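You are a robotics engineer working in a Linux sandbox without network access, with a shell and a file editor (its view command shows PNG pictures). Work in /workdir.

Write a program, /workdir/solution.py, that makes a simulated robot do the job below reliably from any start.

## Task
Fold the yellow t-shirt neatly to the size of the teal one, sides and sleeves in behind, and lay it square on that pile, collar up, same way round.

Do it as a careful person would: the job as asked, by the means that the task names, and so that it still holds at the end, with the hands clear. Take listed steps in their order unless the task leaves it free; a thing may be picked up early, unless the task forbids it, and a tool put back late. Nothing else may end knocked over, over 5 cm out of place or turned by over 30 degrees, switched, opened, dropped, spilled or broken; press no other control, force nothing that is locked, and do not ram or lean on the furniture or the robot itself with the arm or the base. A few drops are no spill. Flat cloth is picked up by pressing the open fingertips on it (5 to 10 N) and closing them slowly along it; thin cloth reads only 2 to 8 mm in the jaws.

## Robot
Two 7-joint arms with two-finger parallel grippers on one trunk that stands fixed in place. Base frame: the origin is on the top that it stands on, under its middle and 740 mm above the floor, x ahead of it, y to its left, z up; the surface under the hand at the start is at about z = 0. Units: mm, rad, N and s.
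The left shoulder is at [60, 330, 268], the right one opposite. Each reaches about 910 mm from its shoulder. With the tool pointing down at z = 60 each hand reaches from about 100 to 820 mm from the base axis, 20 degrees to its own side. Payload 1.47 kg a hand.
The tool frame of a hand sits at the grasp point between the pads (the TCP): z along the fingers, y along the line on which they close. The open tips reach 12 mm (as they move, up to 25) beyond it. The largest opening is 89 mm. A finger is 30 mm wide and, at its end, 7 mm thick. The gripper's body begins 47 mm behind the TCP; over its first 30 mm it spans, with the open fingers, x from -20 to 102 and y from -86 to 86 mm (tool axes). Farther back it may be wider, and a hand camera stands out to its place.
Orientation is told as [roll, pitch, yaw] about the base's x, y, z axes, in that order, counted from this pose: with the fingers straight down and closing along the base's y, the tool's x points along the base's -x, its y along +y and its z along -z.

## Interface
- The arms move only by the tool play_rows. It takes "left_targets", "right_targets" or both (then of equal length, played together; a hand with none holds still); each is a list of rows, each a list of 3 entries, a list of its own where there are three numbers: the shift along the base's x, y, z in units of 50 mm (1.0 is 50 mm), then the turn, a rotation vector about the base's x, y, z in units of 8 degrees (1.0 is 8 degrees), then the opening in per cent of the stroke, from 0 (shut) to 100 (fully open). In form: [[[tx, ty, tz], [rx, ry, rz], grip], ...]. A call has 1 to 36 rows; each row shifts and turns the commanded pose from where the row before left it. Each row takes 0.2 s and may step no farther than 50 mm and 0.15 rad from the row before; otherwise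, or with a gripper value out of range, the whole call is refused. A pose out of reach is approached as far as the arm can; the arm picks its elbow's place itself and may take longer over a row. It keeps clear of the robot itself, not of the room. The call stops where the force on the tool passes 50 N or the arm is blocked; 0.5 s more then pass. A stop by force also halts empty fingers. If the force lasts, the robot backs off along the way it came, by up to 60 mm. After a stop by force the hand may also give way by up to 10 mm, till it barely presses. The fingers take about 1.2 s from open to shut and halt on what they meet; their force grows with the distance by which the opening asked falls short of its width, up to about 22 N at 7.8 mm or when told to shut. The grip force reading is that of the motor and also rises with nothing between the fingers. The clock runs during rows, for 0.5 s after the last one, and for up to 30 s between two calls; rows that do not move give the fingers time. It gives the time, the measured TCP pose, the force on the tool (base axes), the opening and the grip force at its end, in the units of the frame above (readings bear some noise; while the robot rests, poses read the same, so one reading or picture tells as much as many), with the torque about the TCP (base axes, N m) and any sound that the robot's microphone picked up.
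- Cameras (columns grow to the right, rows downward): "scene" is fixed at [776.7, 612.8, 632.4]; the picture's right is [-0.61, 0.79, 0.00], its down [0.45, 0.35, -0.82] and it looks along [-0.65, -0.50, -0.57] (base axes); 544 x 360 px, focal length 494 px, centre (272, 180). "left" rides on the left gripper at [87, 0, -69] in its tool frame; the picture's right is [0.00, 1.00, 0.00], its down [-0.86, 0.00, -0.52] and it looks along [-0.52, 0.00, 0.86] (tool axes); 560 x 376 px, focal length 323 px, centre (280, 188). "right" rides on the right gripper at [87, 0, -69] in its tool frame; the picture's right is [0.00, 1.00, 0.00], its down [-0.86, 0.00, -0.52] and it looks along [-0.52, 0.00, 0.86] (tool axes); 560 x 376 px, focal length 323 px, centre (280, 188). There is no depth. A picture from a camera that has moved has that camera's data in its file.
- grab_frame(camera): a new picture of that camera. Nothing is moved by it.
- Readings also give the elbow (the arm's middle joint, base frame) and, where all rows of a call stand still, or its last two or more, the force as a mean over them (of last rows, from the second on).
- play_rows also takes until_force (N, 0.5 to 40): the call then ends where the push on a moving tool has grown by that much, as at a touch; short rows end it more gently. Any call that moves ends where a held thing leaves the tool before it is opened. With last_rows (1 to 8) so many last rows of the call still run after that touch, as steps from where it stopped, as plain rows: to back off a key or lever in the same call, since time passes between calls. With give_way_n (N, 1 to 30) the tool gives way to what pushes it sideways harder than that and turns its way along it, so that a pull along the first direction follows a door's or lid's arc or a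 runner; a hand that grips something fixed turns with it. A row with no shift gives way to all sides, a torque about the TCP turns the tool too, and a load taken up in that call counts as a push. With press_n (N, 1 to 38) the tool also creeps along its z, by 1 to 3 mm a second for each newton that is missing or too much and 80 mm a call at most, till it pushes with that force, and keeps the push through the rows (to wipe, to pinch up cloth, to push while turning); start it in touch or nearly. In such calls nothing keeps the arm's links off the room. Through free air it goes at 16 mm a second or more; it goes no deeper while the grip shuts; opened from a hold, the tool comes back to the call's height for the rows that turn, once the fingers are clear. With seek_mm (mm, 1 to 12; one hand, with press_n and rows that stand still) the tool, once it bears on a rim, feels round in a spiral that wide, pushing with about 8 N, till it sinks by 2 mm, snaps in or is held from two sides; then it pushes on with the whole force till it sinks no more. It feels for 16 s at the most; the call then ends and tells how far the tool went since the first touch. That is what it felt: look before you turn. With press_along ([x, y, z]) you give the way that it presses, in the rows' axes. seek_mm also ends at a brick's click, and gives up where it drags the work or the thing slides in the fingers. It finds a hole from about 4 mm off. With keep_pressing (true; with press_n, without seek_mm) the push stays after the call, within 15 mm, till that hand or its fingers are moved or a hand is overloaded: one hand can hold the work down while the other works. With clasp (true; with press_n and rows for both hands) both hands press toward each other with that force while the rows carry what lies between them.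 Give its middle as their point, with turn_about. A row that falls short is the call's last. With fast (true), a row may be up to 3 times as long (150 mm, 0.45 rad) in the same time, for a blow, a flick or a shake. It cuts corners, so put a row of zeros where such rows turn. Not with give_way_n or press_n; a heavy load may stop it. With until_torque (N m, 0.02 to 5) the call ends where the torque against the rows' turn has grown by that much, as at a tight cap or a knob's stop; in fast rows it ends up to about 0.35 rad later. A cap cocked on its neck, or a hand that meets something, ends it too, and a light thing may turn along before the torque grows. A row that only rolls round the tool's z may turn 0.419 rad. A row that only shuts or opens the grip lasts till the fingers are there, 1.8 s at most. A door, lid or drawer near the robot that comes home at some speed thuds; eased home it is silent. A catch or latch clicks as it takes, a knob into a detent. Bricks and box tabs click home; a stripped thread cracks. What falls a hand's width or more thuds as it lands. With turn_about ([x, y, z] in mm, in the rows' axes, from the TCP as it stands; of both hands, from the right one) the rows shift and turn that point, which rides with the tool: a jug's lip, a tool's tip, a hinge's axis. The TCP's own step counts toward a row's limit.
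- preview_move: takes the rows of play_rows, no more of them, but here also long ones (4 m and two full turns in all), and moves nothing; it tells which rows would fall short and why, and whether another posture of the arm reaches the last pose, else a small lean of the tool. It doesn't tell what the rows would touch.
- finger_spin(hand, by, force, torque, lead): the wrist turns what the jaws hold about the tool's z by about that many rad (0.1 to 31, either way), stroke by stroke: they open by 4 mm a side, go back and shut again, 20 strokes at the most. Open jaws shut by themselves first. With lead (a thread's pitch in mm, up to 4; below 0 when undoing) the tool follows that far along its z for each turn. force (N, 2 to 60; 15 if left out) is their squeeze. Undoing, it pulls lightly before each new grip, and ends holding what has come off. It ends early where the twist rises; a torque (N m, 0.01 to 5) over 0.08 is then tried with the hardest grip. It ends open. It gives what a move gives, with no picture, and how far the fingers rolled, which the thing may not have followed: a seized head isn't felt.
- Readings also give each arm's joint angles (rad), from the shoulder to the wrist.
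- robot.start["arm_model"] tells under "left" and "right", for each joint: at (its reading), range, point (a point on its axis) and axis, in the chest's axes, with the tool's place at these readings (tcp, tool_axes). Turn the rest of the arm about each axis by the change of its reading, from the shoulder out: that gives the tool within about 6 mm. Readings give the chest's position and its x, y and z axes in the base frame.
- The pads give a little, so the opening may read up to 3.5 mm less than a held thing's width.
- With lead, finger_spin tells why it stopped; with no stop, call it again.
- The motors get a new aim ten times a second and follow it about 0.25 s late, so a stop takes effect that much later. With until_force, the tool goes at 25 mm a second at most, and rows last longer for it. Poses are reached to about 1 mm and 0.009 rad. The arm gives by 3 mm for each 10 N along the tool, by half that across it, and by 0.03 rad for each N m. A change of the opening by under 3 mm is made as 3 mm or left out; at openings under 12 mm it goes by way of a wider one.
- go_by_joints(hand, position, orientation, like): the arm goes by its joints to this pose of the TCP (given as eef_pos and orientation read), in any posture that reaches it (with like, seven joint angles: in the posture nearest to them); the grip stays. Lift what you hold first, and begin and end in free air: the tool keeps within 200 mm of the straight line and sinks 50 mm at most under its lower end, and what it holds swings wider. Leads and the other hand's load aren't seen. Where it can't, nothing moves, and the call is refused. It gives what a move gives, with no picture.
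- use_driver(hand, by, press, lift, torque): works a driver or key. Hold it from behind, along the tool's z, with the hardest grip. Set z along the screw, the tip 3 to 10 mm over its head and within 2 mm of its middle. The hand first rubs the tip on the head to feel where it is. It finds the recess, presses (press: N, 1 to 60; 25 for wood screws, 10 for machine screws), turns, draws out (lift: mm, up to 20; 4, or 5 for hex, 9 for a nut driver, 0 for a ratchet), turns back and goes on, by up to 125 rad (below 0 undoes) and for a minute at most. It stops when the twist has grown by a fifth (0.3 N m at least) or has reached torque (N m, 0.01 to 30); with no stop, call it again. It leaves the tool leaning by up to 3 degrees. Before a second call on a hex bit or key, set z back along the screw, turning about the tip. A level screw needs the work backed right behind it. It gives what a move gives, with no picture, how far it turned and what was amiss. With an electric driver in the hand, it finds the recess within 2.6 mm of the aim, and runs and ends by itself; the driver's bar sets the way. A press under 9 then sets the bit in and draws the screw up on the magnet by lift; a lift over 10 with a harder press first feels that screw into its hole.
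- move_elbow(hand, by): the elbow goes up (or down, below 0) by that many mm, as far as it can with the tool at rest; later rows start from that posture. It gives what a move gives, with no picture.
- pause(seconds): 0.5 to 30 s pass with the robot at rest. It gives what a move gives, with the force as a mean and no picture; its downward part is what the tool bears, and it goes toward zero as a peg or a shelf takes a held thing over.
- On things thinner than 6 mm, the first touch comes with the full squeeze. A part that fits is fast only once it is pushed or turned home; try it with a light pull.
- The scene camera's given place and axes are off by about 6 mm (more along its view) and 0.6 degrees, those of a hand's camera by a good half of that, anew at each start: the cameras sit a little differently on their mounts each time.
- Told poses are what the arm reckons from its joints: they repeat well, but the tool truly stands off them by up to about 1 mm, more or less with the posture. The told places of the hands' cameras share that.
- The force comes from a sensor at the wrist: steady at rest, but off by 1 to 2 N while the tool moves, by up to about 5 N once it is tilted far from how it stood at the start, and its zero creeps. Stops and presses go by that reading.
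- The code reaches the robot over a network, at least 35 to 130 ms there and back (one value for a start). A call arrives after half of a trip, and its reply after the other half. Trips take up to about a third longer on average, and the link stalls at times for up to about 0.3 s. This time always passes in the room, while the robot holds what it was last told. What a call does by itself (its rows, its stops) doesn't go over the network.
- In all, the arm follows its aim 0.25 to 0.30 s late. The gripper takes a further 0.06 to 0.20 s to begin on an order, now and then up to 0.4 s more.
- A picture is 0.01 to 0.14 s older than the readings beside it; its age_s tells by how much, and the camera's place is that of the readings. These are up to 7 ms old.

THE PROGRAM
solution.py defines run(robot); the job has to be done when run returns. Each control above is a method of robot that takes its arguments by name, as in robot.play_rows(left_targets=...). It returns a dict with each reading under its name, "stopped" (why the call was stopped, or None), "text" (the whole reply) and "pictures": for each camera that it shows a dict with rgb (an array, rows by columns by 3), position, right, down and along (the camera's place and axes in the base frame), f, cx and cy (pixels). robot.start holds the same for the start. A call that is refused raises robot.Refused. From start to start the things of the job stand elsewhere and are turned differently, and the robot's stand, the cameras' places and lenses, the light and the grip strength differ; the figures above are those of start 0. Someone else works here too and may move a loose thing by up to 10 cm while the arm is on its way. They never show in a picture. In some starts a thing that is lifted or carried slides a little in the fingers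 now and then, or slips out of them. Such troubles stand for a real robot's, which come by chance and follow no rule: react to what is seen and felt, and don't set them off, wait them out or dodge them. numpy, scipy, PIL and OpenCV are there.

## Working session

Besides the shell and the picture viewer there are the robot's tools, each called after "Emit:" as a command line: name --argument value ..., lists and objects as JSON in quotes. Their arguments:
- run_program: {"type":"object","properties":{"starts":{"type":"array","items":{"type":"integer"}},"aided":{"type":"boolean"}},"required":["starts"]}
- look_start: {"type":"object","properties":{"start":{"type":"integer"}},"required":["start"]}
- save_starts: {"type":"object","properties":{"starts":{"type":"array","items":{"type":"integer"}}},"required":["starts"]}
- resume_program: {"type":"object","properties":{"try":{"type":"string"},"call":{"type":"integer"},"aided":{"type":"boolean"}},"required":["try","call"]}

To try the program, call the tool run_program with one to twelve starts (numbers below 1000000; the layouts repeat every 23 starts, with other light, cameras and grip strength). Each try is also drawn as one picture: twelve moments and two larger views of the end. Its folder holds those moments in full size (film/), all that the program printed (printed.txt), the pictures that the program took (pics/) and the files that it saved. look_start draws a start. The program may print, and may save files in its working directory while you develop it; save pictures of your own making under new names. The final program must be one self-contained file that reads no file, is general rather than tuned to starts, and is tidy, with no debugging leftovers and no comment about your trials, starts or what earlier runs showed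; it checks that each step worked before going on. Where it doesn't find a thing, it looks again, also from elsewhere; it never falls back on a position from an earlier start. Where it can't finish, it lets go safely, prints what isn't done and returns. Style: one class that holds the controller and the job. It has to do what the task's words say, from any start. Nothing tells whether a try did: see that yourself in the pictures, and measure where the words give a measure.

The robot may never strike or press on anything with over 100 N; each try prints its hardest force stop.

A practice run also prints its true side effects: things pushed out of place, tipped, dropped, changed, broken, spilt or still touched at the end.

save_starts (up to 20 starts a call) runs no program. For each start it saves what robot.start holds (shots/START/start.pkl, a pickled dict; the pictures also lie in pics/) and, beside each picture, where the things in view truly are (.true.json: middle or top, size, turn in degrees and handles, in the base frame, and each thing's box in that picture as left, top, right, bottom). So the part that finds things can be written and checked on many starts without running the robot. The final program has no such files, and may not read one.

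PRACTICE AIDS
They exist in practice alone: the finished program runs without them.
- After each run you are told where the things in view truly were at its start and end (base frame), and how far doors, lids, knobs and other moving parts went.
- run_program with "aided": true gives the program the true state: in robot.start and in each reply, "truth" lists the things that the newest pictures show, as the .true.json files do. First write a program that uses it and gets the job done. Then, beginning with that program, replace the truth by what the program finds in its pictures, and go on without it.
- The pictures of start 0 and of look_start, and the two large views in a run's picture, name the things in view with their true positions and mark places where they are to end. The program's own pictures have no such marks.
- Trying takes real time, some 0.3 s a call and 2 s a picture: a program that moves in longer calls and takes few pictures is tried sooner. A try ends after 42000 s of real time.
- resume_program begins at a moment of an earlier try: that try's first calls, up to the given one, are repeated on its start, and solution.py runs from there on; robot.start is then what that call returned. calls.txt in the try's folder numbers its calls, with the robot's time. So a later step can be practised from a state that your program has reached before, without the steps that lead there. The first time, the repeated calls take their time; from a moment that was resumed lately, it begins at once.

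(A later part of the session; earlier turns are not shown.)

```bash
cd /workdir && for s in 4; do grep -v "^  #" /tmp/mock/start$s/log.txt | cut -c1-200 | head -90; done
```

```text
  edges [(-90, 386.0), (0, 922.0), (90, 426.0)]
  pile (760-201j) yaw 3 size (187+228j) true None white None found True
  legs (760-201j)/3 -> (740+320j)/-0 cost 26 via right (683-16j)/3 0.1s
  legs (760-201j)/3 -> (740+340j)/90 cost 32 via right (694-15j)/37 0.1s
  legs (760-201j)/3 -> (740+340j)/-90 cost 37 via right (616+146j)/3 0.1s
  legs (760-201j)/3 -> (740-280j)/-0 cost 10 via right (740-280j)/-0 0.1s
  legs (760-201j)/3 -> (740-280j)/-0 cost 10 via right (740-280j)/-0 0.1s
  legs (760-201j)/3 -> (740-300j)/90 cost 17 via right (740-300j)/90 0.1s
  legs (760-201j)/3 -> (740+320j)/-0 cost 26 via right (683-16j)/3 0.1s
  pile (686-21j) yaw 2 size (187+228j) true None white None found True
  legs (686-21j)/2 -> (740+320j)/-0 cost 15 via left (740+320j)/-0 0.1s
  pile (745+303j) yaw -0 size (187+228j) true None white None found True
NOTE 1 spread score=-956.0 hems=[0.0, 0.0] sleeves=[0.0, 0.0] front=0.0 misfit=inf ends=[] at (691-256j) -130
  took {'right': (-3j, 355, 34)}
  pile (745+303j) yaw -0 size (187+228j) true None white None found True
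NOTE 2 drawn score=470.58 ends=[(356.63+274.35j), (400.94-194.14j)]
  plan span 441 cost 1 at (570+15j) way 10 side -1 swap False
  took {'left': (-0j, 302, 34), 'right': ((-5-6j), 367, 34)}
  pile (745+303j) yaw -0 size (187+228j) true None white None found True
NOTE 3 spread score=828.0 hems=[0.0, 1.0] sleeves=[1.0, 1.0] front=0.0 misfit=181.85 ends=[(530.4+239.8j), (609.6-209.8j)] at (369-150j) 50
  plan span 457 cost 2 at (570+75j) way 30 side -1 swap False
  took {'left': ((-4-0j), 304, 34), 'right': ((-0+0j), 572, 34)}
  pile (745+304j) yaw -0 size (187+228j) true None white None found True
NOTE 4 spread score=940.0 hems=[1.0, 1.0] sleeves=[1.0, 1.0] front=1.0 misfit=85.19 ends=[(457.3+270.3j), (682.7-120.2j)] at (683+149j) -150
  plan span 282 cost 56 at (600+120j) way 30 side -1 swap False
  took {'left': ((-4+1j), 315, 34), 'right': ((-0-0j), 349, 34)}
  pile (745+303j) yaw -0 size (187+228j) true None white None found True
NOTE 5 spread score=1592.0 hems=[1.0, 1.0] sleeves=[1.0, 1.0] front=0.0 misfit=2.87 ends=[(529.4+242.2j), (670.45-2.2j)] at (238-93j) 31
  took {'left': ((-4-2j), 702, 20), 'right': ((-12-2j), 409, 28)}
  pile (745+303j) yaw -0 size (187+228j) true None white None found True
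NOTE 6 fold folds=[1.0] misfit=4.57 box=[343.11, 438.0] at (238-93j) 30
  took {'left': ((2-1j), 453, 20), 'right': ((11-2j), 529, 28)}
  pile (745+303j) yaw -0 size (187+228j) true None white None found True
NOTE 7 fold folds=[1.0, -1.0] misfit=4.81 box=[196.05, 437.79] at (236-88j) 29
  took {'left': (0j, 537, 24), 'right': ((-5+7j), 712, 24)}
  pile (745+303j) yaw -0 size (187+228j) true None white None found True
NOTE 8 fold folds=[1.0, -1.0, 0.0] misfit=9.42 box=[201.2, 228.47] at (228-75j) 28
  legs (745+303j)/-0 -> (420-240j)/-80 cost 27 via left (420-240j)/-80 0.1s
  legs (745+303j)/-0 -> (480-200j)/-70 cost 25 via left (480-200j)/-70 0.1s
  legs (745+303j)/-0 -> (360-260j)/-90 cost 30 via left (360-260j)/-90 0.1s
  legs (745+303j)/-0 -> (540-180j)/-60 cost 23 via left (540-180j)/-60 0.1s
  legs (745+303j)/-0 -> (420-240j)/-80 cost 27 via left (420-240j)/-80 0.1s
  legs (745+303j)/-0 -> (480-200j)/-70 cost 25 via left (480-200j)/-70 0.1s
  legs (745+303j)/-0 -> (420-240j)/-80 cost 27 via left (420-240j)/-80 0.1s
  pile (437-225j) yaw -76 size (187+228j) true None white None found True
  stackplan {'left': [((348+76j), 60, None), ((261+30j), 179, None), ((402-45j), 256, None), ((543-121j), 256, None), ((535-123j), 226, None), ((389-160j), 114, None), ((353-168j), 76, None), ((345-17
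  took {'left': ((2-4j), 403, 45), 'right': ((-2-4j), 503, 46)}
NOTE 9 pile low=[-10.6, 0.79] high=[2.33, 3.05] printed=(-3.11+62.6j) size=(199.25+227.68j) turn=-1.87 fill=0.93 at (437-225j) -166
  legs (437-225j)/-76 -> (420-100j)/-80 cost 11 via right (420-100j)/-80 0.1s
  legs (437-225j)/-76 -> (460-60j)/-70 cost 20 via right (451-245j)/-76 0.1s
  legs (437-225j)/-76 -> (420-20j)/-80 cost 12 via right (420-20j)/-80 0.1s
  legs (437-225j)/-76 -> (500-20j)/-80 cost 21 via right (456-44j)/-76 0.1s
  legs (437-225j)/-76 -> (420-100j)/-80 cost 11 via right (420-100j)/-80 0.1s
  legs (437-225j)/-76 -> (440-40j)/-70 cost 12 via right (440-40j)/-70 0.1s
  legs (437-225j)/-76 -> (420-100j)/-80 cost 11 via right (420-100j)/-80 0.1s
  push True ['right'] [437.-225.j 420.-100.j] [-76. -80.]
  pile (419-100j) yaw -80 size (187+228j) true None white None found True
  push False ['left', 'right'] [419.-100.j 419.-100.j] [-80.   7.]
  push False ['left', 'right'] [419.-100.j 419.-100.j] [-80.  -7.]
  push False ['left', 'right'] [419.-100.j 419.-100.j] [-80. -22.]
  push False ['left', 'right'] [419.-100.j 419.-100.j] [-80. -36.]
  push False ['left', 'right'] [419.-100.j 419.-100.j] [-80. -50.]
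  push False ['left', 'right'] [419.-100.j 419.-100.j] [-80.   7.]
  push False ['left', 'right'] [419.-100.j 419.-100.j] [-80.  -7.]
  push False ['left', 'right'] [419.-100.j 419.-100.j] [-80. -22.]
  push False ['left', 'right'] [419.-100.j 419.-100.j] [-80. -36.]
  push False ['left', 'right'] [419.-100.j 419.-100.j] [-80. -50.]
  push False ['left', 'right'] [419.-100.j 419.-100.j] [-80.   7.]
  push False ['left', 'right'] [419.-100.j 419.-100.j] [-80.  -7.]
  push False ['left', 'right'] [419.-100.j 419.-100.j] [-80. -22.]
  push False ['left', 'right'] [419.-100.j 419.-100.j] [-80. -36.]
  push False ['left', 'right'] [419.-100.j 419.-100.j] [-80. -50.]
  push False ['left', 'right'] [419.-100.j 419.-100.j] [-80.   7.]
  push False ['left', 'right'] [419.-100.j 419.-100.j] [-80.  -7.]
  push False ['left', 'right'] [419.-100.j 419.-100.j] [-80. -22.]
  push False ['left', 'right'] [419.-100.j 419.-100.j] [-80. -36.]
  push False ['left', 'right'] [419.-100.j 419.-100.j] [-80. -50.]
  legs (419-100j)/-80 -> (760-201j)/3 cost 88 via left (358+94j)/-35 0.1s
  push False ['left'] [419.-100.j 358. +94.j] [-80. -35.]
  push True ['right'] [419.-100.j 358. +94.j] [-80. -35.]
  pile (363+92j) yaw -36 size (187+228j) true None white None found True
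  legs (363+92j)/-36 -> (760-201j)/3 cost 52 via right (623+32j)/10 0.1s
  push True ['right'] [363.+92.j 623.+32.j] [-36.  10.]
  pile (621+31j) yaw 10 size (187+228j) true None white None found True
  legs (621+31j)/10 -> (760-201j)/3 cost 33 via left (639+28j)/13 0.1s
  push True ['left'] [621.+31.j 639.+28.j] [10. 13.]
  pile (635+31j) yaw 13 size (187+228j) true None white None found True
  legs (635+31j)/13 -> (760-201j)/3 cost 28 via left (645+10j)/15 0.1s
  push True ['left'] [635.+31.j 645.+10.j] [13. 15.]
  pile (643+11j) yaw 14 size (187+228j) true None white None found True
```

```bash
cd /workdir && for s in 4; do grep -v "^  #" /tmp/mock/start$s/log.txt | cut -c1-200 | sed -n 90,150p; done; for s in 1 7; do echo == $s; grep -v "^  #" /tmp/mock/start$s/log.txt | grep -v "^  took"| cut -c1-170 | head -60; done
```

```text
  pile (643+11j) yaw 14 size (187+228j) true None white None found True
  legs (643+11j)/14 -> (760-201j)/3 cost 27 via right (760-201j)/3 0.1s
  push False ['right'] [643. +11.j 760.-201.j] [14.  3.]
  push True ['left'] [643.+11.j 664.-34.j] [14. 17.]
  pile (656-25j) yaw 17 size (187+228j) true None white None found True
  legs (656-25j)/17 -> (760-201j)/3 cost 24 via right (760-244j)/4 0.1s
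  push False ['right'] [656. -25.j 760.-244.j] [17.  4.]
  push True ['left'] [656.-25.j 668.-24.j] [17. 15.]
  pile (661-24j) yaw 15 size (187+228j) true None white None found True
  legs (661-24j)/15 -> (760-201j)/3 cost 22 via right (760-201j)/3 0.1s
  push False ['right'] [661. -24.j 760.-201.j] [15.  3.]
  push True ['left'] [661.-24.j 667.-35.j] [15. 15.]
  pile (663-28j) yaw 16 size (187+228j) true None white None found True
  legs (663-28j)/16 -> (760-201j)/3 cost 21 via right (760-201j)/3 0.1s
  push False ['right'] [663. -28.j 760.-201.j] [16.  3.]
  push True ['left'] [663.-28.j 669.-39.j] [16. 16.]
  pile (665-31j) yaw 17 size (187+228j) true None white None found True
NOTE 10 hitch the pile is not back in its place 
  pile (665-32j) yaw 16 size (187+228j) true None white None found True
  legs (665-32j)/16 -> (760-201j)/3 cost 21 via right (760-201j)/3 0.1s
  push False ['right'] [665. -32.j 760.-201.j] [16.  3.]
  push True ['left'] [665.-32.j 670.-43.j] [16. 16.]
  pile (667-35j) yaw 16 size (187+228j) true None white None found True
  legs (667-35j)/16 -> (760-201j)/3 cost 21 via right (760-201j)/3 0.1s
  push False ['right'] [667. -35.j 760.-201.j] [16.  3.]
  push True ['left'] [667.-35.j 673.-46.j] [16. 16.]
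  pile (669-39j) yaw 16 size (187+228j) true None white None found True
  legs (669-39j)/16 -> (760-201j)/3 cost 21 via right (760-201j)/3 0.1s
  push False ['right'] [669. -39.j 760.-201.j] [16.  3.]
  push True ['left'] [669.-39.j 675.-49.j] [16. 16.]
  pile (671-43j) yaw 16 size (187+228j) true None white None found True
  legs (671-43j)/16 -> (760-201j)/3 cost 22 via right (760-201j)/3 0.1s
  push False ['right'] [671. -43.j 760.-201.j] [16.  3.]
  push True ['left'] [671.-43.j 679.-55.j] [16. 15.]
  pile (674-48j) yaw 16 size (187+228j) true None white None found True
  legs (674-48j)/16 -> (760-201j)/3 cost 21 via right (760-201j)/3 0.1s
  push False ['right'] [674. -48.j 760.-201.j] [16.  3.]
  push True ['left'] [674.-48.j 681.-58.j] [16. 15.]
  pile (676-50j) yaw 15 size (187+228j) true None white None found True
  legs (676-50j)/15 -> (760-201j)/3 cost 21 via right (760-201j)/3 0.1s
  push False ['right'] [676. -50.j 760.-201.j] [15.  3.]
  push True ['left'] [676.-50.j 684.-61.j] [15. 15.]
  pile (678-54j) yaw 15 size (187+228j) true None white None found True
  legs (678-54j)/15 -> (760-201j)/3 cost 20 via right (760-201j)/3 0.1s
  push False ['right'] [678. -54.j 760.-201.j] [15.  3.]
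  push True ['left'] [678.-54.j 686.-65.j] [15. 15.]
  pile (680-58j) yaw 14 size (187+228j) true None white None found True
  legs (680-58j)/14 -> (760-201j)/3 cost 24 via right (760-201j)/3 0.1s
  push False ['right'] [680. -58.j 760.-201.j] [14.  3.]
  push True ['left'] [680.-58.j 692.-56.j] [14. 12.]
  pile (686-56j) yaw 14 size (187+228j) true None white None found True
NOTE 11 hitch the pile is not back in its place 
  pile (686-56j) yaw 14 size (187+228j) true None white None found True
  legs (686-56j)/14 -> (760-201j)/3 cost 21 via right (760-201j)/3 0.1s
  push False ['right'] [686. -56.j 760.-201.j] [14.  3.]
  push True ['left'] [686.-56.j 690.-68.j] [14. 14.]
  pile (687-60j) yaw 14 size (187+228j) true None white None found True
  legs (687-60j)/14 -> (760-201j)/3 cost 21 via right (760-201j)/3 0.1s
  push False ['right'] [687. -60.j 760.-201.j] [14.  3.]
  push True ['left'] [687.-60.j 691.-71.j] [14. 14.]
  pile (689-64j) yaw 14 size (187+228j) true None white None found True
== 1
  edges [(0, 542.0), (90, 470.0)]
  pile (363+272j) yaw 97 size (188+229j) true None white None found True
  legs (363+272j)/97 -> (360-580j)/100 cost 66 via left (389+296j)/131 0.1s
  legs (363+272j)/97 -> (280-580j)/100 cost 72 via left (319+346j)/165 0.1s
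  legs (363+272j)/97 -> (200-580j)/100 cost 65 via left (404+250j)/165 0.1s
  legs (363+272j)/97 -> (420-580j)/90 cost 66 via left (440+254j)/97 0.1s
  legs (363+272j)/97 -> (360-620j)/60 cost 63 via left (390+333j)/97 0.1s
  legs (363+272j)/97 -> (280-580j)/40 cost 61 via left (412+176j)/97 0.1s
  legs (363+272j)/97 -> (200-580j)/100 cost 65 via left (404+250j)/165 0.1s
  pile (401+254j) yaw 162 size (188+229j) true None white None found True
  legs (401+254j)/162 -> (200-580j)/100 cost 64 via left (294+317j)/-163 0.1s
  pile (298+318j) yaw -165 size (188+229j) true None white None found True
  legs (298+318j)/-165 -> (200-580j)/100 cost 63 via right (200-580j)/100 0.1s
NOTE 1 spread score=-1680.0 hems=[0.0, 0.0] sleeves=[0.0, 0.0] front=0.0 misfit=inf ends=[] at (378-316j) 48
  pile (298+318j) yaw -165 size (188+229j) true None white None found True
  legs (298+318j)/-165 -> (360-580j)/100 cost 87 via left (154+127j)/92 0.1s
  legs (298+318j)/-165 -> (280-580j)/100 cost 84 via left (132+120j)/126 0.1s
  legs (298+318j)/-165 -> (200-580j)/100 cost 93 via left (136-20j)/-165 0.1s
  legs (298+318j)/-165 -> (420-580j)/90 cost 110 via left (154+127j)/92 0.1s
  legs (298+318j)/-165 -> (400-580j)/-90 cost 81 via right (400-580j)/-90 0.1s
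  legs (298+318j)/-165 -> (380-620j)/-110 cost 89 via left (269+258j)/-165 0.1s
  legs (298+318j)/-165 -> (280-580j)/100 cost 84 via left (132+120j)/126 0.1s
  pile (138+119j) yaw 130 size (188+229j) true None white None found True
  legs (138+119j)/130 -> (280-580j)/100 cost 74 via right (280-580j)/100 0.1s
  pile (281-559j) yaw 101 size (188+229j) true None white None found True
NOTE 2 drawn score=445.48 ends=[(484.11+268.56j), (379.01-164.35j)]
  pile (281-559j) yaw 101 size (188+229j) true None white None found True
NOTE 3 drawn score=487.94 ends=[(439.35-279.96j), (397.04+206.15j)]
  plan span 458 cost 44 at (195-135j) way -160 side 1 swap False
NOTE 4 hitch blocked: left: the arm would meet the robot's body 
  pile (281-559j) yaw 101 size (188+229j) true None white None found True
NOTE 5 spread score=824.0 hems=[0.0, 1.0] sleeves=[1.0, 1.0] front=0.0 misfit=181.08 ends=[(114+87.7j), (276.1-357.7j)] at (358+77j) -121
  plan span 459 cost 105 at (135-60j) way -150 side 1 swap False
  plan span 459 cost 109 at (135+60j) way 150 side 1 swap False
NOTE 6 hitch blocked: right: stretched or joint at its end [1.2, -1.25, 0.16, 3.3, 0.18, 1.09, 2.46] short by 6 mm 
  pile (281-559j) yaw 101 size (188+229j) true None white None found True
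NOTE 7 spread score=216.0 hems=[0.0, 0.0] sleeves=[0.0, 0.0] front=0.0 misfit=inf ends=[] at (506+159j) -121
  pile (281-559j) yaw 101 size (188+229j) true None white None found True
NOTE 8 drawn score=482.88 ends=[(435.03+280.34j), (305.51-184.84j)]
  plan span 453 cost 44 at (210+90j) way 150 side 1 swap False
  pile (281-559j) yaw 101 size (188+229j) true None white None found True
NOTE 9 spread score=812.0 hems=[0.0, 1.0] sleeves=[1.0, 1.0] front=0.0 misfit=183.08 ends=[(327.2+293j), (92.8-113.1j)] at (469+93j) -171
  plan span 457 cost 101 at (135-60j) way -150 side 1 swap False
  plan span 457 cost 102 at (135+60j) way 150 side 1 swap False
  plan span 457 cost 136 at (150+240j) way 170 side 1 swap False
  plan span 457 cost 165 at (195-435j) way -50 side -1 swap False
  plan span 457 cost 191 at (390+150j) way 30 side -1 swap False
NOTE 10 hitch blocked: left: the arm would meet its own base 
  pile (281-559j) yaw 101 size (188+229j) true None white None found True
NOTE 11 spread score=-104.0 hems=[0.0, 0.0] sleeves=[0.0, 0.0] front=0.0 misfit=inf ends=[] at (319+109j) -149
  pile (281-559j) yaw 101 size (188+229j) true None white None found True
NOTE 12 drawn score=486.36 ends=[(436.27-280.09j), (395.85+204.59j)]
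  plan span 456 cost 45 at (210-90j) way -150 side 1 swap False
  plan span 456 cost 46 at (210+90j) way 150 side 1 swap False
  plan span 456 cost 56 at (210-150j) way -160 side 1 swap False
NOTE 13 hitch blocked: left: the arm would meet the robot's body 
  pile (281-559j) yaw 101 size (188+229j) true None white None found True
NOTE 14 spread score=820.0 hems=[1.0, 0.0] sleeves=[1.0, 1.0] front=0.0 misfit=180.91 ends=[(129.3+71.9j), (290.8-372j)] at (471-199j) 161
  plan span 460 cost 105 at (135+60j) way 150 side 1 swap False
  plan span 460 cost 107 at (135-60j) way -150 side 1 swap False
== 7
  edges [(-45, 430.0), (45, 662.0)]
  pile (395+234j) yaw 17 size (186+226j) true None white None found True
  legs (395+234j)/17 -> (300+500j)/40 cost 15 via left (300+500j)/40 0.1s
  legs (395+234j)/17 -> (280+500j)/-40 cost 19 via left (280+500j)/-40 0.1s
  legs (395+234j)/17 -> (280+500j)/130 cost 29 via left (395+245j)/120 0.1s
  legs (395+234j)/17 -> (300+500j)/-130 cost 31 via left (399+268j)/-52 0.1s
  legs (395+234j)/17 -> (300+500j)/40 cost 15 via left (300+500j)/40 0.1s
  legs (395+234j)/17 -> (280+500j)/-40 cost 19 via left (280+500j)/-40 0.1s
  legs (395+234j)/17 -> (300+500j)/40 cost 15 via left (300+500j)/40 0.1s
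  pile (305+492j) yaw 39 size (186+226j) true None white None found True
NOTE 1 spread score=-1592.0 hems=[0.0, 0.0] sleeves=[0.0, 0.0] front=0.0 misfit=inf ends=[] at (443-410j) 135
  pile (304+492j) yaw 39 size (186+226j) true None white None found True
NOTE 2 drawn score=480.19 ends=[(648.5+172.33j), (257.5-106.42j)]
  plan span 450 cost 18 at (315+210j) way 140 side 1 swap False
  pile (305+492j) yaw 39 size (186+226j) true None white None found True
NOTE 3 spread score=812.0 hems=[0.0, 1.0] sleeves=[1.0, 1.0] front=1.0 misfit=183.34 ends=[(464.8+388.6j), (165.2+31.5j)] at (572+155j) 177
  plan span 456 cost 32 at (300+240j) way 130 side 1 swap False
  pile (305+493j) yaw 39 size (186+226j) true None white None found True
NOTE 4 spread score=968.0 hems=[1.0, 1.0] sleeves=[1.0, 1.0] front=0.0 misfit=84.85 ends=[(475+386.8j), (125+93.1j)] at (223+335j) -51
  plan span 282 cost 193 at (570+210j) way 30 side -1 swap False
  pile (304+492j) yaw 39 size (186+226j) true None white None found True
NOTE 5 spread score=1552.0 hems=[1.0, 1.0] sleeves=[1.0, 1.0] front=0.0 misfit=4.51 ends=[(499.4+332.2j), (640.55+87.76j)] at (199+12j) 29
  plan span 282 cost 214 at (540+150j) way 20 side -1 swap False
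  pile (304+493j) yaw 39 size (186+226j) true None white None found True
NOTE 6 spread score=1536.0 hems=[1.0, 1.0] sleeves=[1.0, 1.0] front=0.0 misfit=3.8 ends=[(491.7+282.5j), (588.3+17.4j)] at (146+4j) 20
  plan span 282 cost 221 at (570+180j) way 20 side -1 swap False
  pile (305+493j) yaw 39 size (186+226j) true None white None found True
NOTE 7 spread score=1548.0 hems=[1.0, 1.0] sleeves=[1.0, 1.0] front=0.0 misfit=3.41 ends=[(521.8+312.6j), (618.3+47.4j)] at (177+36j) 21
  plan span 282 cost 222 at (525+210j) way 30 side -1 swap False
  pile (305+493j) yaw 39 size (186+226j) true None white None found True
NOTE 8 spread score=1552.0 hems=[1.0, 1.0] sleeves=[1.0, 1.0] front=0.0 misfit=3.61 ends=[(454.4+332.2j), (595.5+87.8j)] at (160-4j) 30
  plan span 282 cost 247 at (570+210j) way 30 side -1 swap False
  pile (305+492j) yaw 39 size (186+226j) true None white None found True
NOTE 9 spread score=1548.0 hems=[1.0, 1.0] sleeves=[1.0, 1.0] front=0.0 misfit=3.34 ends=[(499.4+332.2j), (640.55+87.76j)] at (201-3j) 30
  pile (305+492j) yaw 39 size (186+226j) true None white None found True
NOTE 10 drawn score=483.33 ends=[(649.41+173.33j), (255.13-106.23j)]
  plan span 453 cost 18 at (315+210j) way 140 side 1 swap False
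  pile (305+492j) yaw 39 size (186+226j) true None white None found True
NOTE 11 spread score=800.0 hems=[1.0, 0.0] sleeves=[1.0, 1.0] front=0.0 misfit=182.71 ends=[(465.9+389.7j), (164.2+30.2j)] at (400-41j) 101
  plan span 455 cost 31 at (300+240j) way 130 side 1 swap False
  plan span 455 cost 39 at (540+15j) way -40 side -1 swap False
  plan span 455 cost 40 at (300+240j) way 130 side 1 swap False
  plan span 455 cost 47 at (540+15j) way -40 side -1 swap False
  plan span 455 cost 68 at (510-30j) way -50 side -1 swap False
  plan span 455 cost 77 at (510-30j) way -50 side -1 swap False
  plan span 301 cost 21 at (255-15j) way -140 side 1 swap False
  pile (305+493j) yaw 39 size (186+226j) true None white None found True
NOTE 12 spread score=1516.0 hems=[1.0, 1.0] sleeves=[1.0, 1.0] front=1.0 misfit=4.95 ends=[(161.3+96.7j), (348.8-126.7j)] at (583-9j) 146
  plan span 282 cost 231 at (315+120j) way 110 side 1 swap True
  plan span 282 cost 239 at (270+165j) way 120 side 1 swap True
  plan span 282 cost 245 at (360+150j) way 100 side 1 swap True
  plan span 282 cost 266 at (555+210j) way 40 side -1 swap False
  plan span 282 cost 267 at (495+150j) way 20 side -1 swap False
  plan span 282 cost 280 at (210+150j) way 150 side 1 swap False
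  plan span 443 cost 31 at (300+240j) way 130 side 1 swap False
  pile (305+493j) yaw 39 size (186+226j) true None white None found True
NOTE 13 spread score=928.0 hems=[1.0, 1.0] sleeves=[1.0, 1.0] front=0.0 misfit=86.14 ends=[(475.8+387.5j), (124.3+92.5j)] at (212+338j) -48
  plan span 282 cost 225 at (315+120j) way 110 side 1 swap True
  pile (305+493j) yaw 39 size (186+226j) true None white None found True
NOTE 14 spread score=1112.0 hems=[1.0, 1.0] sleeves=[0.0, 1.0] front=1.0 misfit=1.57 ends=[(447.6+168.3j), (182.4+71.7j)] at (444-272j) 109
```

```bash
cd /workdir && cat sim/mock.py
```

```text
"""Dev-only stand-in for the robot: kinematics, crude contacts, single-layer cloth, simple pictures."""
import pickle, json, os, sys, time, numpy as np, cv2
from scipy.spatial.transform import Rotation as Rot
import cloth as CL
DOWN = np.diag([-1., 1, -1]); HANDS = ('left', 'right')
# table angle, front, left; heap; pile x, y, yaw
LAY = [(0,594,826,306,346,184,638,84),(0,542,466,243,-49,367,271,97),(0,726,1236,199,34,312,-186,-68),(0,726,1236,225,75,304,-201,-64),
 (0,922,430,464,-140,765,-205,2),(-45,534,670,268,-6,575,128,61),(0,490,980,196,563,232,785,108),(-45,438,662,217,-10,394,234,17),
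 (-45,490,714,318,-33,569,172,24),(-45,546,670,307,-45,475,235,47),(-45,538,962,514,243,758,391,48),(0,586,980,298,454,393,777,86),
 (-45,488,616,210,34,384,165,49),(-45,538,966,498,171,775,325,28),(0,690,865,407,448,443,637,72),(-45,490,962,483,151,652,505,50),
 (-45,538,874,521,102,675,235,50),(-45,490,718,250,57,493,236,48),(0,742,474,494,-40,511,227,103),(0,738,482,467,-49,349,222,83),
 (0,738,470,456,-63,392,281,68),(-45,542,670,310,-70,458,259,56),(0,494,518,221,-8,277,266,90)]
def tipz(w): return np.interp(w, [0, 22, 44, 62, 89], [24.1, 24.7, 23.3, 20, 12])
def cross(a, b): return np.array([a[1]*b[2]-a[2]*b[1], a[2]*b[0]-a[0]*b[2], a[0]*b[1]-a[1]*b[0]])
def rv(w): return cv2.Rodrigues(np.asarray(w, float))[0]
def lg(R): return cv2.Rodrigues(R)[0].ravel()
class Arm:
    def __init__(s, m):
        s.q0 = np.array(m['at']); s.lim = np.array(m['range']); s.lim[3, 1] = 3.3; s.pt = np.array(m['point']) + [0, 0, 268]; s.ax = np.array(m['axis'])
        s.tcp = np.array(m['tcp']) + [0, 0, 268]; s.R0 = rv(lg(np.array(m['tool_axes']).T @ DOWN)) @ DOWN
    def fk(s, q):
        R, t, P, A = np.eye(3), np.zeros(3), [], []
        for k in range(7):
            P.append(R @ s.pt[k] + t); A.append(R @ s.ax[k]); r = rv(s.ax[k] * (q[k] - s.q0[k]))
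            t = t + R @ (s.pt[k] - r @ s.pt[k]); R = R @ r
        return R @ s.tcp + t, R @ s.R0, np.array(P), np.array(A)
    def ik(s, q, p, R):
        for it in range(25):
            x, Rx, P, A = s.fk(q); e = np.r_[(p - x) / 300, lg(R @ Rx.T)]
            if it and np.linalg.norm(e) < 1e-3: break
            J = np.vstack([np.cross(A, x - P).T / 300, A.T]); Ji = J.T @ np.linalg.inv(J @ J.T + 1e-3 * np.eye(6))
            z = np.zeros(7); z[2] = -q[2] * .3 if it < 3 else 0
            d = Ji @ e + z - Ji @ (J @ z); q = np.clip(q + d / max(1, abs(d).max() / .25), s.lim[:, 0], s.lim[:, 1])
        return q, np.linalg.norm(e[:3]) * 300, np.linalg.norm(e[3:])
    def balls(s, q, w):
        x, R, P, A = s.fk(q); out = []
        for a, b, r, n in ((P[0] * [1, 1, 0], P[0], 58, 5), (P[0], P[3], 55, 6), (P[3], P[5], 48, 8), (P[5], P[6], 48, 3), (P[6], x - R[:, 2] * 95, 46, 4)):
            out += [(*p, r) for p in np.linspace(a, b, n)]
        out += [(*(x + R @ o), r) for o, r in (((87, 0, -69), 24), ((0, w / 2 + 18, -45), 22), ((0, -w / 2 - 18, -45), 22), ((0, w / 2, 0), 14), ((0, -w / 2, 0), 14))]
        return np.array(out)
MAST = np.array([(0, 0, 20, 48), (20, 0, 75, 36)] + [(0 - .12 * (z - 100), 0, z, 22) for z in range(110, 700, 35)], float)
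def gap(a, b): return (np.linalg.norm(a[:, None, :3] - b[None, :, :3], axis=2) - a[:, None, 3] - b[None, :, 3]).min()
BOXV = np.array([(x, y, z) for x in (-1, 1) for y in (-1, 1) for z in (-1, 1)], float)
BOXT = np.array([(0,1,3),(0,3,2),(4,6,7),(4,7,5),(0,4,5),(0,5,1),(2,3,7),(2,7,6),(0,2,6),(0,6,4),(1,5,7),(1,7,3)])
WOOD = cv2.GaussianBlur(np.random.default_rng(0).normal(0, .22, (1000, 2000)).astype(np.float32), (0, 0), 40, sigmaY=1.5) * 2
class Mock:
    class Refused(Exception): pass
    def __init__(s, start, out, slips=0.0, flat=None, c=None):
        s.rng = np.random.default_rng(start); s.out = out; s.slips = slips; lay = LAY[start % 23]
        st = pickle.load(open(f'/workdir/shots/{start % 23}/start.pkl', 'rb')); s.model = st['arm_model']
        s.arm = {h: Arm(s.model[h]) for h in HANDS}; s.q = {h: np.array(st[h + '_joint angles']) for h in HANDS}
        s.p, s.R = {}, {}
        for h in HANDS: s.p[h], s.R[h] = s.arm[h].fk(s.q[h])[:2]
        s.aim = {h: (s.p[h].copy(), s.R[h].copy()) for h in HANDS}
        s.w = {h: 89. for h in HANDS}; s.g = {h: 100. for h in HANDS}; s.held = {h: None for h in HANDS}; s.stuck = {h: None for h in HANDS}
        s.force = {h: np.zeros(3) for h in HANDS}; s.floor = {h: None for h in HANDS}
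        s.scene = {k: v for k, v in st['pictures']['scene'].items() if k != 'rgb'}
        a = np.radians(lay[0]); s.tu, s.tv = np.array([np.cos(a), np.sin(a)]), np.array([-np.sin(a), np.cos(a)])
        s.th = (825, 410) if start % 23 == 4 else (410, 825); s.tc = s.tu * (lay[1] - s.th[0]) + s.tv * (lay[2] - s.th[1])
        s.pile = np.array(lay[5:7], float); s.pyaw = np.radians(lay[7]); s.pu = np.array([np.cos(s.pyaw), np.sin(s.pyaw)]); s.pv = np.array([s.pu[1], -s.pu[0]])
        s.c = c = CL.Cloth(c=c or s.rng.uniform(17, 23))
        c.O = np.array([[*s.tc, *s.tu, *s.th, -20, 20, 3, .45], [*s.pile, *s.pu, 94, 114, 11, 31, 9, .7], [0, 0, 1, 0, 45, 45, 0, 265, 44, .3],
                        [60, 330, 1, 0, 58, 58, 0, 265, 57, .3], [60, -330, 1, 0, 58, 58, 0, 265, 57, .3], [0, 0, 1, 0, 4000, 4000, -790, 50, 3, .5]], float)
        s.touch = {}; s.gyr = s.rng.uniform(110, 150); s.puck = None; s.home = (s.pile.copy(), s.pyaw); s.t = 0.; s.awake = 1.; s.active = 0.; s.calls = 0; s.film = []; s.warn = []; s.previews = 0
        s.err = {k: (rv(s.rng.normal(0, .005, 3)), s.rng.normal(0, 2.5, 3), s.rng.uniform(.85, 1.1) * s.rng.uniform(.95, 1.05, 3)) for k in (*HANDS, 'scene')}
        if flat is None: s.heap(np.array(lay[3:5], float))
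        else:
            x, y, a, face = flat; a = np.radians(a); v = np.array([np.cos(a), np.sin(a)]); u = np.array([v[1], -v[0]]) * face
            c.X[:, :2] = [x, y] + np.outer(c.uv[:, 0], u) + np.outer(c.uv[:, 1] - 218, v); c.X[:, 2] = 2.1
        s.start = s.reply(None); s.start['arm_model'] = s.model
    def heap(s, at):
        c = s.c; f = f'/tmp/heap{s.rng.integers(40)}.npy'; turn = s.rng.uniform(0, 6.28)
        if not os.path.exists(f):
            r = np.random.default_rng(int(f[9:-4])); O = c.O; c.O = np.array([[0, 0, 1, 0, 3000, 3000, -50, 50, 3, .5]], float)
            c.X[:, :2] = c.uv; c.X[:, 2] = 2
            for rep in range(2):
                k = r.integers(c.n); c.W[k] = 0; x0 = c.X[k].copy(); d = r.normal(0, 30, 2)
                for j in range(260): c.G[k] = x0 + [*(d * np.sin(j / 14)), np.interp(j, [0, 110, 140, 260], [0, 540, 540, 70]), 0]; c.step()
                c.W[k] = 1
                for j in range(40): c.step()
            np.save(f, c.X); c.O = O
        X = np.load(f); X[:, :2] -= (X[:, :2].min(0) + X[:, :2].max(0)) / 2
        for k in range(300):
            Y = X.copy(); Y[:, :3] = X[:, :3] @ rv([0, 0, turn + k]).T; Y[:, :2] += at + s.rng.normal(0, k / 2, 2); P = Y[:, :2]
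            on = (abs((P - s.pile) @ s.pu) < 97) & (abs((P - s.pile) @ s.pv) < 117)
            if not on.any() and min(np.linalg.norm(P - o, axis=1).min() for o in ((0, 0), (60, 330), (60, -330))) > 66: break
        c.X[:] = Y; c.U[:] = 0
        for j in range(25): c.step()
    def surface(s, p):
        d = p[:2] - s.pile
        if abs(d @ s.pu) < 97 and abs(d @ s.pv) < 117: return 42.
        d = p[:2] - s.tc
        return 0. if abs(d @ s.tu) < s.th[0] and abs(d @ s.tv) < s.th[1] else -740.
    def tips(s, h):
        w = s.w[h] / 2 + 3.5
        return [s.p[h] + s.R[h] @ [0, k * w, tipz(s.w[h])] for k in (-1, 1)]
    def under(s, h, tip):
        y = s.R[h][:2, 1] / (np.linalg.norm(s.R[h][:2, 1]) + 1e-9); d = s.c.X[:, :2] - tip[:2]
        return np.nonzero((abs(d @ y) < 6.5) & (abs(d @ [-y[1], y[0]]) < 17) & (s.c.X[:, 2] < tip[2] + 45) & (s.c.X[:, 2] > tip[2] - 45))[0]
    def depth(s, h):
        T = s.tips(h); lean = 15 * abs(s.R[h][2, 0])
        if min(t[2] for t in T) > 85: return [-50, -50]
        return [s.surface(t) * (not (t[2] < 22 and lean > 2)) + (len(s.under(h, t)) / 3.5 * 1.5 if s.held[h] is None else 3) - t[2] + lean for t in T]
    def tick(s, kw):
        c = s.c; s.t += .02; c.W[:] = 1; c.A[:, :3] = (0, 0, -9810); stop = None
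        for h in HANDS:
            p, R = s.aim[h]; s.p[h] = s.p[h] + (p - s.p[h]) * .22; s.R[h] = rv(lg(R @ s.R[h].T) * .22) @ s.R[h]
            want = s.g[h] * .89; w0 = s.w[h]; s.w[h] += np.clip(want - w0, -1.48, 1.48)
            D = s.depth(h); dep = max(D); s.force[h] = np.array([0, 0, max(dep, 0) * 3.3])
            if kw.get('press_n') and h in kw['hands']:
                dz = np.clip((dep * 3.3 - kw['press_n']) * .04, -.35, .6); s.aim[h][0][2] += dz; s.p[h][2] += dz
            if s.force[h][2] > 50: stop = f'the force on the {h} tool passed 50 N'
            L = (c.X[:, :3] - s.p[h]) @ s.R[h]; tz = tipz(s.w[h])
            if s.held[h] is not None:
                ids, loc, hw = s.held[h]; s.w[h] = max(s.w[h], hw)
                if s.w[h] > hw + 5: s.held[h] = None
                elif s.slips and s.p[h][2] > 80 and s.rng.random() < s.slips * .02:
                    s.held[h] = None; s.w[h] = 0; stop = f'the held thing left the {h} tool'; s.warn.append(f'{s.t:.0f} slip')
                else: c.W[ids] = 0; c.G[ids, :3] = s.p[h] + loc @ s.R[h].T + [0, 0, max(dep, 0)]; s.awake = 1.
                continue
            T = s.tips(h)
            if dep > .3 and want > 80 and kw.get('press_n') and all(s.surface(t) > 40 for t in T):
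                if s.puck is not None:
                    p0, R0 = s.puck; a = lg(s.R[h] @ R0.T)[2] * .95; M = np.array([[np.cos(a), -np.sin(a)], [np.sin(a), np.cos(a)]]); p1 = p0[:2] + (s.p[h][:2] - p0[:2]) * .97
                    on = c.X[:, 2].mean() > 35 and np.linalg.norm(c.X[:, :2].mean(0) - s.pile) < 100
                    if on: c.X[:, :2] = (c.X[:, :2] - p0[:2]) @ M.T + p1
                    s.pile = M @ (s.pile - p0[:2]) + p1; s.pyaw += a; s.pu = M @ s.pu; s.pv = M @ s.pv; c.O[1, :4] = [*s.pile, *s.pu]
                    d = c.X[:, :2] - s.pile
                    if not on and ((abs(d @ s.pu) < 92) & (abs(d @ s.pv) < 112)).any() and 'bump' not in s.warn: s.warn.append('bump'); s.awake = 1.
                    if s.surface(s.pile + 400 * 0) > 0 and not (abs((s.pile - s.tc) @ s.tu) < s.th[0] - 50 and abs((s.pile - s.tc) @ s.tv) < s.th[1] - 50) and 'edge' not in s.warn: s.warn.append('edge')
                s.puck = (s.p[h].copy(), s.R[h].copy()); continue
            if h in kw.get('hands', []): s.puck = None
            if want > 80 and min(t[2] for t in T) < 22 and s.shove(h, T): continue
            if dep > .3:
                if s.stuck[h] is None:
                    s.stuck[h] = [(i, c.X[i, :3] - t * [1, 1, 0]) for t in T for i in [s.under(h, t)]]
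                for (i, off), t, d in zip(s.stuck[h], T, D):
                    if d > -3 and len(i):
                        z0 = s.surface(t) + 2; off[:, 2] -= np.minimum((off[:, 2] - z0).clip(0) * .05, 1) * (off[:, 2].max() - z0 > len(i) / 3.5 * 4)
                        c.W[i] = 0; c.G[i, :3] = t * [1, 1, 0] + off; s.awake = 1.
            else: s.stuck[h] = None
            if s.w[h] < w0 or (want < 2 and s.w[h] > 0):
                jaw = (abs(L[:, 0]) < 17) & (abs(L[:, 1]) < w0 / 2 + 2) & (L[:, 2] > -30) & (L[:, 2] < tz + 10) & (c.W > 0)
                if s.w[h] < 6 and dep > 0: jaw |= (c.W == 0) & (np.linalg.norm(L - [0, 0, tz], axis=1) < 20)
                if jaw.any():
                    s.awake = 1.; c.A[jaw, 2] = 90000 if dep > -2 else -9810; lim = max(s.w[h] / 2, 2)
                    c.X[jaw, :3] += np.outer(L[jaw, 1].clip(-lim, lim) - L[jaw, 1], s.R[h][:, 1])
                    hw = 5 + min(jaw.sum(), 40) * .35
                    if s.w[h] < hw:
                        ids = np.nonzero(jaw | ((c.W == 0) & (np.linalg.norm(L - [0, 0, tz], axis=1) < 24)))[0]
                        s.held[h] = (ids, (c.X[ids, :3] - s.p[h] - [0, 0, max(dep, 0)]) @ s.R[h], hw); s.stuck[h] = None; s.w[h] = hw
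        if all(s.held[h] is not None for h in HANDS):
            a, b = s.held['left'][0], s.held['right'][0]
            over = (np.linalg.norm(c.X[a][:, None] - c.X[b], axis=2) - np.linalg.norm(c.uv[a][:, None] - c.uv[b], axis=2)).max()
            d = s.p['left'] - s.p['right']; d /= np.linalg.norm(d); F = max(over + 8, 0) * .35
            s.force['left'] -= d * F; s.force['right'] += d * F
            if over > 45: s.held['left'] = None; s.w['left'] = 0; stop = 'the held thing left the left tool'; s.warn.append(f'{s.t:.0f} torn out')
        if s.awake > 0:
            c.step(); s.active += .02; s.awake = .6 if abs(c.U).max() > 60 and s.awake < .6 else s.awake - .02
            if s.awake <= 0: c.U[:] = 0
        if s.awake > 0 and round(s.t / .02) % 40 == 0 and s.out: s.snap()
        return stop
    def shove(s, h, T):
        c = s.c; hit = False; old = (s.pile.copy(), s.pyaw); on = c.X[:, 2].mean() > 35 and np.linalg.norm(c.X[:, :2].mean(0) - s.pile) < 100
        for it in range(14):
            F = M = 0
            for g in HANDS:
                for n, t in enumerate(s.tips(g)):
                    z = complex(*(t[:2] - s.pile)) / np.exp(1j * s.pyaw); o = 11.5 - 12 * abs(s.R[g][2, 0]); a, b = 94 + o - abs(z.real), 114 + o - abs(z.imag)
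                    if min(a, b) <= 0 or t[2] > 22: s.touch.pop((g, n), None); continue
                    nrm = np.sign(z.real) if a < b else 1j * np.sign(z.imag); N = min(a, b); z0 = s.touch.setdefault((g, n), z); hit = True
                    ft = np.clip(((z - z0) / -nrm).imag, -.7 * N, .7 * N); s.touch[g, n] = z + 1j * ft * nrm
                    f = complex(N, ft) * -nrm; F += f; M += (np.conj(z) * f).imag
            size = np.hypot(abs(F), M / s.gyr)
            if size < 1: break
            k = .3 * (size - 1) / size; v = F * k * np.exp(1j * s.pyaw); s.pile = s.pile + [v.real, v.imag]; s.pyaw += k * M / s.gyr ** 2
        if hit:
            a = s.pyaw - old[1]; M = np.array([[np.cos(a), -np.sin(a)], [np.sin(a), np.cos(a)]]); s.pu = M @ s.pu; s.pv = M @ s.pv; c.O[1, :4] = [*s.pile, *s.pu]
            if on: c.X[:, :2] = (c.X[:, :2] - old[0]) @ M.T + s.pile
            if not (abs((s.pile - s.tc) @ s.tu) < s.th[0] - 50 and abs((s.pile - s.tc) @ s.tv) < s.th[1] - 50) and 'edge' not in s.warn: s.warn.append('edge')
        return hit
    def check(s, rows, kw, long=False):
        json.dumps([rows, kw]); n = {len(v) for v in rows.values()}
        if len(n) != 1 or not 1 <= min(n) <= 36: raise s.Refused('rows')
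        k = 3 if kw.get('fast') else 1
        for h, v in rows.items():
            for d, w, g in v:
                if not 0 <= g <= 100 or not np.isfinite(d + w).all(): raise s.Refused('grip')
                if not long and (np.linalg.norm(d) > k + 1e-9 or np.linalg.norm(w) * 8 > k * 8.59): raise s.Refused('row too long')
        if long and max(sum(np.linalg.norm(r[0]) for r in v) for v in rows.values()) > 80: raise s.Refused('over 4 m')
        return min(n)
    def trouble(s, q, miss, least=12):
        for h in HANDS:
            if h in miss and (miss[h][0] > 3 or miss[h][1] > .03): return f'{h}: stretched or joint at its end {np.round(q[h], 2).tolist()} short by {miss[h][0]:.0f} mm'
        B = {h: s.arm[h].balls(q[h], s.w[h]) for h in HANDS}
        if gap(B['left'], B['right']) < 12:
            a, b = B['left'], B['right']; D = np.linalg.norm(a[:, None, :3] - b[None, :, :3], axis=2) - a[:, None, 3] - b[None, :, 3]; i, j = np.unravel_index(D.argmin(), D.shape)
            return f'the arm would meet the other arm {i} {j} {np.round(a[i]).tolist()} {np.round(b[j]).tolist()} tips {np.round(a[-1, :3]).tolist()} {np.round(b[-1, :3]).tolist()}'
        for h in HANDS:
            if gap(B[h][5:], MAST) < least: return f"{h}: the arm would meet the robot's body"
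            if gap(B[h][-10:], B[h][:5]) < 12: return f"{h}: the arm would meet its own base"
    def preview_move(s, left_targets=None, right_targets=None):
        rows = {h: v for h, v in zip(HANDS, (left_targets, right_targets)) if v is not None}; n = s.check(rows, {}, True); s.previews += 1
        q = dict(s.q); aim = {h: (s.p[h], s.R[h]) for h in HANDS}; s.t += .1
        for k in range(n):
            m = int(max(max(np.linalg.norm(v[k][0]) / 1.5, np.linalg.norm(v[k][1]) / 3) for v in rows.values())) + 1
            for j in range(m):
                miss = {}
                for h, v in rows.items():
                    aim[h] = (aim[h][0] + np.array(v[k][0]) * 50 / m, rv(np.radians(v[k][1]) * 8 / m) @ aim[h][1]); q[h], *miss[h] = s.arm[h].ik(q[h], *aim[h])
                t = s.trouble(q, miss)
                if t: return dict(text=f'would fall short: row {k + 1} ({t})', stopped=None)
        return dict(text='every row is in reach', stopped=None)
    def play_rows(s, left_targets=None, right_targets=None, **kw):
        rows = {h: v for h, v in zip(HANDS, (left_targets, right_targets)) if v is not None}; n = s.check(rows, kw); kw['hands'] = list(rows); stop = None
        f0 = {h: s.force[h].copy() for h in HANDS}
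        for k in range(n):
            q, miss, goal = dict(s.q), {}, {}
            for h, v in rows.items():
                goal[h] = (np.array(v[k][0]) * 50., np.radians(v[k][1]) * 8)
                q[h], *miss[h] = s.arm[h].ik(q[h], s.aim[h][0] + goal[h][0], rv(goal[h][1]) @ s.aim[h][1])
            t = s.trouble(q, miss, -3)
            if t: s.warn.append(f'{s.t:.0f} {t} {np.round(s.p["left"])} {np.round(s.p["right"])}'); stop = 'blocked: ' + t; break
            s.q = q; m = 10; far = max(np.linalg.norm(g[0]) for g in goal.values())
            if kw.get('until_force'): m = max(10, int(far / .5))
            if far == 0 and not any(g[1].any() for g in goal.values()):
                m = max(10, int(max(abs(v[k][2] - s.g[h]) * .89 for h, v in rows.items()) / 1.48))
            for h, v in rows.items(): s.g[h] = v[k][2]
            for j in range(m):
                for h in rows: s.aim[h] = (s.aim[h][0] + goal[h][0] / m, rv(goal[h][1] / m) @ s.aim[h][1])
                stop = s.tick(kw)
                if kw.get('until_force') and not stop:
                    for h in rows:
                        if goal[h][0].any() and np.linalg.norm(s.force[h] - f0[h]) > kw['until_force']:
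                            stop = f'stopped in row {k + 1} ({h} hand): the force on the tool changed by as much as asked'
                if stop: break
            if stop:
                if '50 N' in stop: s.warn.append(f'{s.t:.0f} {stop}')
                for h in rows: s.aim[h] = (s.p[h] + [0, 0, 15 * ('50 N' in stop)], s.R[h])
                break
        for j in range(25): s.tick(kw)
        return s.reply(stop)
    def go_by_joints(s, hand, position, orientation, like):
        R = Rot.from_euler('xyz', orientation).as_matrix() @ DOWN; s.q[hand] = np.array(like); s.p[hand], s.R[hand] = np.array(position), R; s.aim[hand] = (np.array(position), R)
        s.warn.append('joints'); return s.pause(.5)
    def move_elbow(s, hand, by): return s.pause(.5)
    def pause(s, seconds):
        for j in range(int(seconds / .02)): s.tick({})
        return s.reply(None)
    def reply(s, stop):
        s.calls += 1; r = dict(stopped=stop, text=stop or '', time=round(s.t, 1), pictures={})
        for h in HANDS:
            r[h + '_eef_pos'] = np.round(s.p[h], 1).tolist(); r[h + '_orientation'] = np.round(Rot.from_matrix(s.R[h] @ DOWN).as_euler('xyz'), 3).tolist()
            r[h + '_contact_force'] = np.round(s.force[h], 1).tolist(); r[h + '_gripper_width'] = round(float(s.w[h] * (.7 if s.held[h] else 1)), 1)
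            r[h + '_grasp_force'] = 20. if s.g[h] < 3 else 0.; r[h + '_joint angles'] = np.round(s.q[h], 3).tolist()
        return r
    def render(s, cam, size, skip=None):
        w, hh = size; u, v = np.meshgrid(np.arange(w) + .5, np.arange(hh) + .5)
        d = (cam['along'] + ((u - cam['cx']) / cam['f'])[..., None] * cam['right'] + ((v - cam['cy']) / cam['f'])[..., None] * cam['down']).astype(np.float32)
        dz = np.minimum(d[..., 2], -1e-3); Z = -cam['position'][2] / dz; P = cam['position'][:2] + d[..., :2] * Z[..., None] - s.tc
        a, b = P @ s.tu, P @ s.tv; on = (abs(a) < s.th[0]) & (abs(b) < s.th[1])
        im = np.where(on[..., None], np.float32([205, 158, 100]) * (1 + WOOD[(a + 500).astype(int) % 1000, (b + 1000).astype(int) % 2000])[..., None], np.float32([140, 105, 58])); Z = np.where(on, Z, 1e8)
        V, T, C = [], [], []
        def box(c, R, half, col): T.append(BOXT + 8 * len(V)); V.append(c + (BOXV * half) @ R.T); C.extend([np.array(col) * k for k in np.repeat([.8, .85, .7, .75, .9, 1], 2)])
        def rod(a, b, r, col):
            z = (b - a) / np.linalg.norm(b - a); x = cross(z, np.array([.01, 1, .02])); x /= np.linalg.norm(x)
            for q in np.linspace(a, b, 7)[1::2]: box(q, np.c_[x, cross(z, x), z], (r, r, np.linalg.norm(b - a) / 6), col)
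        Rp = np.array([[*s.pu, 0], [*s.pv, 0], [0, 0, 1]]).T
        box(np.r_[s.pile + s.pv * 8, 10], Rp, (94, 108, 10), (200, 195, 180)); box(np.r_[s.pile + s.pv * 10, 31], Rp, (89, 97, 10.9), (35, 115, 100)); box(np.r_[s.pile - s.pv * 93, 31], Rp, (52, 14, 10.9), (35, 115, 100))
        rod(np.array([0, 0, 0.]), np.array([0, 0, 90.]), 42, (60, 60, 65)); rod(np.array([10, 0, 90.]), np.array([-50, 0, 700.]), 16, (70, 70, 85))
        for h in HANDS:
            x, R, Pj, A = s.arm[h].fk(s.q[h]); x, R = s.p[h], s.R[h]
            for a_, b_, r in ((Pj[0] * [1, 1, 0], Pj[0], 48), (Pj[0], Pj[3], 42), (Pj[3], Pj[5], 36), (Pj[5], Pj[6], 36)) + (() if h == skip else ((Pj[6], x - R[:, 2] * 60, 38),)): skip == 'arms' or rod(a_, b_, r, (225, 215, 195))
            for k in (-1, 1) * int(skip != 'arms' or x[2] < s.c.X[:, 2].max() + 120): box(x + R @ [0, k * (s.w[h] / 2 + 4), tipz(s.w[h]) - 32], R, (15, 4, 32), (25, 23, 22))
            if h != skip != 'arms': box(x + R @ [87, 0, -75], R, (14, 18, 14), (25, 23, 22))
        Zb, ID, _ = CL.draw(cam, np.vstack(V), np.vstack(T), size); m = Zb < Z; im[m] = np.array(C)[ID[m]]; Z = np.minimum(Z, Zb)
        m &= (ID == 22) | (ID == 23); Q = cam['position'][:2] + d[m][:, :2] * Zb[m][:, None] - s.pile
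        im[m] = CL.TEX[2, (Q @ s.pv + 114).astype(int).clip(0, 449), (Q @ s.pu + 260).astype(int).clip(0, 519)]
        Zc, m, col = CL.shade(s.c, cam, size); k = Zc[m] < Z[m]; m[m] = k; im[m] = col[k]
        return im
    def grab_frame(s, camera):
        s.t += .1
        if camera == 'scene': cam = dict(s.scene); size = (544, 360)
        else:
            R = s.R[camera]; size = (560, 376)
            cam = dict(position=s.p[camera] + R @ [87, 0, -69], right=R[:, 1].copy(), down=R @ [-.857, 0, -.515], along=R @ [-.515, 0, .857], f=323., cx=280., cy=188.)
        E, t, gain = s.err[camera]; true = dict(cam, position=cam['position'] + t, **{k: E @ cam[k] for k in ('right', 'down', 'along')})
        im = cv2.GaussianBlur(s.render(true, size, camera), (0, 0), .7) * gain + s.rng.normal(0, 2, (size[1], size[0], 3))
        cam['rgb'] = im.clip(0, 255).astype(np.uint8); r = s.reply(None); r['pictures'] = {camera: cam}
        cv2.imwrite(f'pic{s.t:05.0f}{camera[0]}.jpg', cam['rgb'][..., ::-1])
        return r
    def snap(s):
        al = np.array([-.62, 0, -.785]); m = s.c.X[:, :3].mean(0) * [.5, .7, 0] + [170, 0, 90]
        cam = dict(position=m - al * 1300, along=al, right=np.array([0, 1., 0]), down=cross(al, np.array([0, 1., 0])), f=390., cx=130., cy=100.)
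        im = s.render(cam, (260, 200)).clip(0, 255).astype(np.uint8); cv2.putText(im, f'{s.t:.0f}', (2, 12), 0, .45, (255, 255, 255), 1); s.film.append(im)
    def verdict(s):
        c = s.c; d = c.X[:, :2] - s.pile; u, v = d @ s.pu, d @ s.pv; k = c.at(0, 10); sun = c.at(0, 140)
        near = np.linalg.norm(c.X[:, :2] - c.X[sun, :2], axis=1) < 10
        cam = dict(position=np.r_[s.pile, 5000.], right=np.r_[s.pu, 0], down=np.r_[s.pv, 0], along=np.array([0, 0, -1.]), f=4950., cx=200, cy=200)
        Z, m, col = CL.shade(c, cam, (400, 400)); red = int(((col[:, 0] > 2 * col[:, 1])).sum())
        e = np.array([u.min() + 94, u.max() - 94, v.min() + 114, v.max() - 114])
        ok = abs(e).max() < 25 and abs(e[1] - e[0]) < 25 and abs(e[3] - e[2]) < 25 and red > 1200 and abs(u[k]) < 25 and v[k] < -75 and m.sum() > .82 * np.ptp(u) * np.ptp(v)
        off = [round(np.linalg.norm(s.pile - s.home[0])), round(np.degrees(np.angle(np.exp(1j * (s.pyaw - s.home[1])))))]
        return bool(ok and off[0] < 50 and abs(off[1]) < 30), dict(off=off, edges=e.round().tolist(), neck=[round(u[k]), round(v[k] + 114)], top=round(c.X[:, 2].max()), red=red, fill=round(float(m.sum() / np.ptp(u) / np.ptp(v)), 2))
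def run(start, src='/workdir/dev.py', film=True, env={}, **kw):
    out = f'/tmp/mock/start{start}'; os.makedirs(out, exist_ok=True); os.chdir(out); os.system('rm -f *.png *.txt *.npz *.jpg')
    t0 = time.time(); m = Mock(start, out if film else None, **kw); g = dict(__name__='solution')
    import contextlib, traceback
    with open('printed.txt', 'w') as f, contextlib.redirect_stdout(f):
        try:
            exec(compile(open(src).read(), src, 'exec'), g); g.update(env); g['run'](m)
        except BaseException: traceback.print_exc(file=f); m.warn.append('CRASH ' + traceback.format_exc()[-400:])
    m.snap(); F = m.film
    for i in range(0, len(F), 49):
        G = F[i:i + 49]; G += [F[0] * 0] * (-len(G) % 7)
        cv2.imwrite(f'film{i // 49}.png', np.vstack([np.hstack(G[j:j + 7]) for j in range(0, len(G), 7)])[..., ::-1])
    ok, v = m.verdict(); last = open('printed.txt').read().strip().split('\n')[-1][:90]
    return f'{start} L{start % 23} {"OK  " if ok else "FAIL"} t={m.t:.0f} act={m.active:.0f} prev={m.previews} wall={time.time() - t0:.0f} {v} | {last} | {m.warn[:3]}'
def _one(a): return run(a[0], **a[1])
if __name__ == '__main__':
    from multiprocessing import Pool
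    cv2.setNumThreads(1); kw = eval('dict(' + (sys.argv[2] if len(sys.argv) > 2 else '') + ')')
    with Pool(2) as p:
        for line in p.imap_unordered(_one, [(s, kw) for s in eval(sys.argv[1])]): print(line, flush=True)
```

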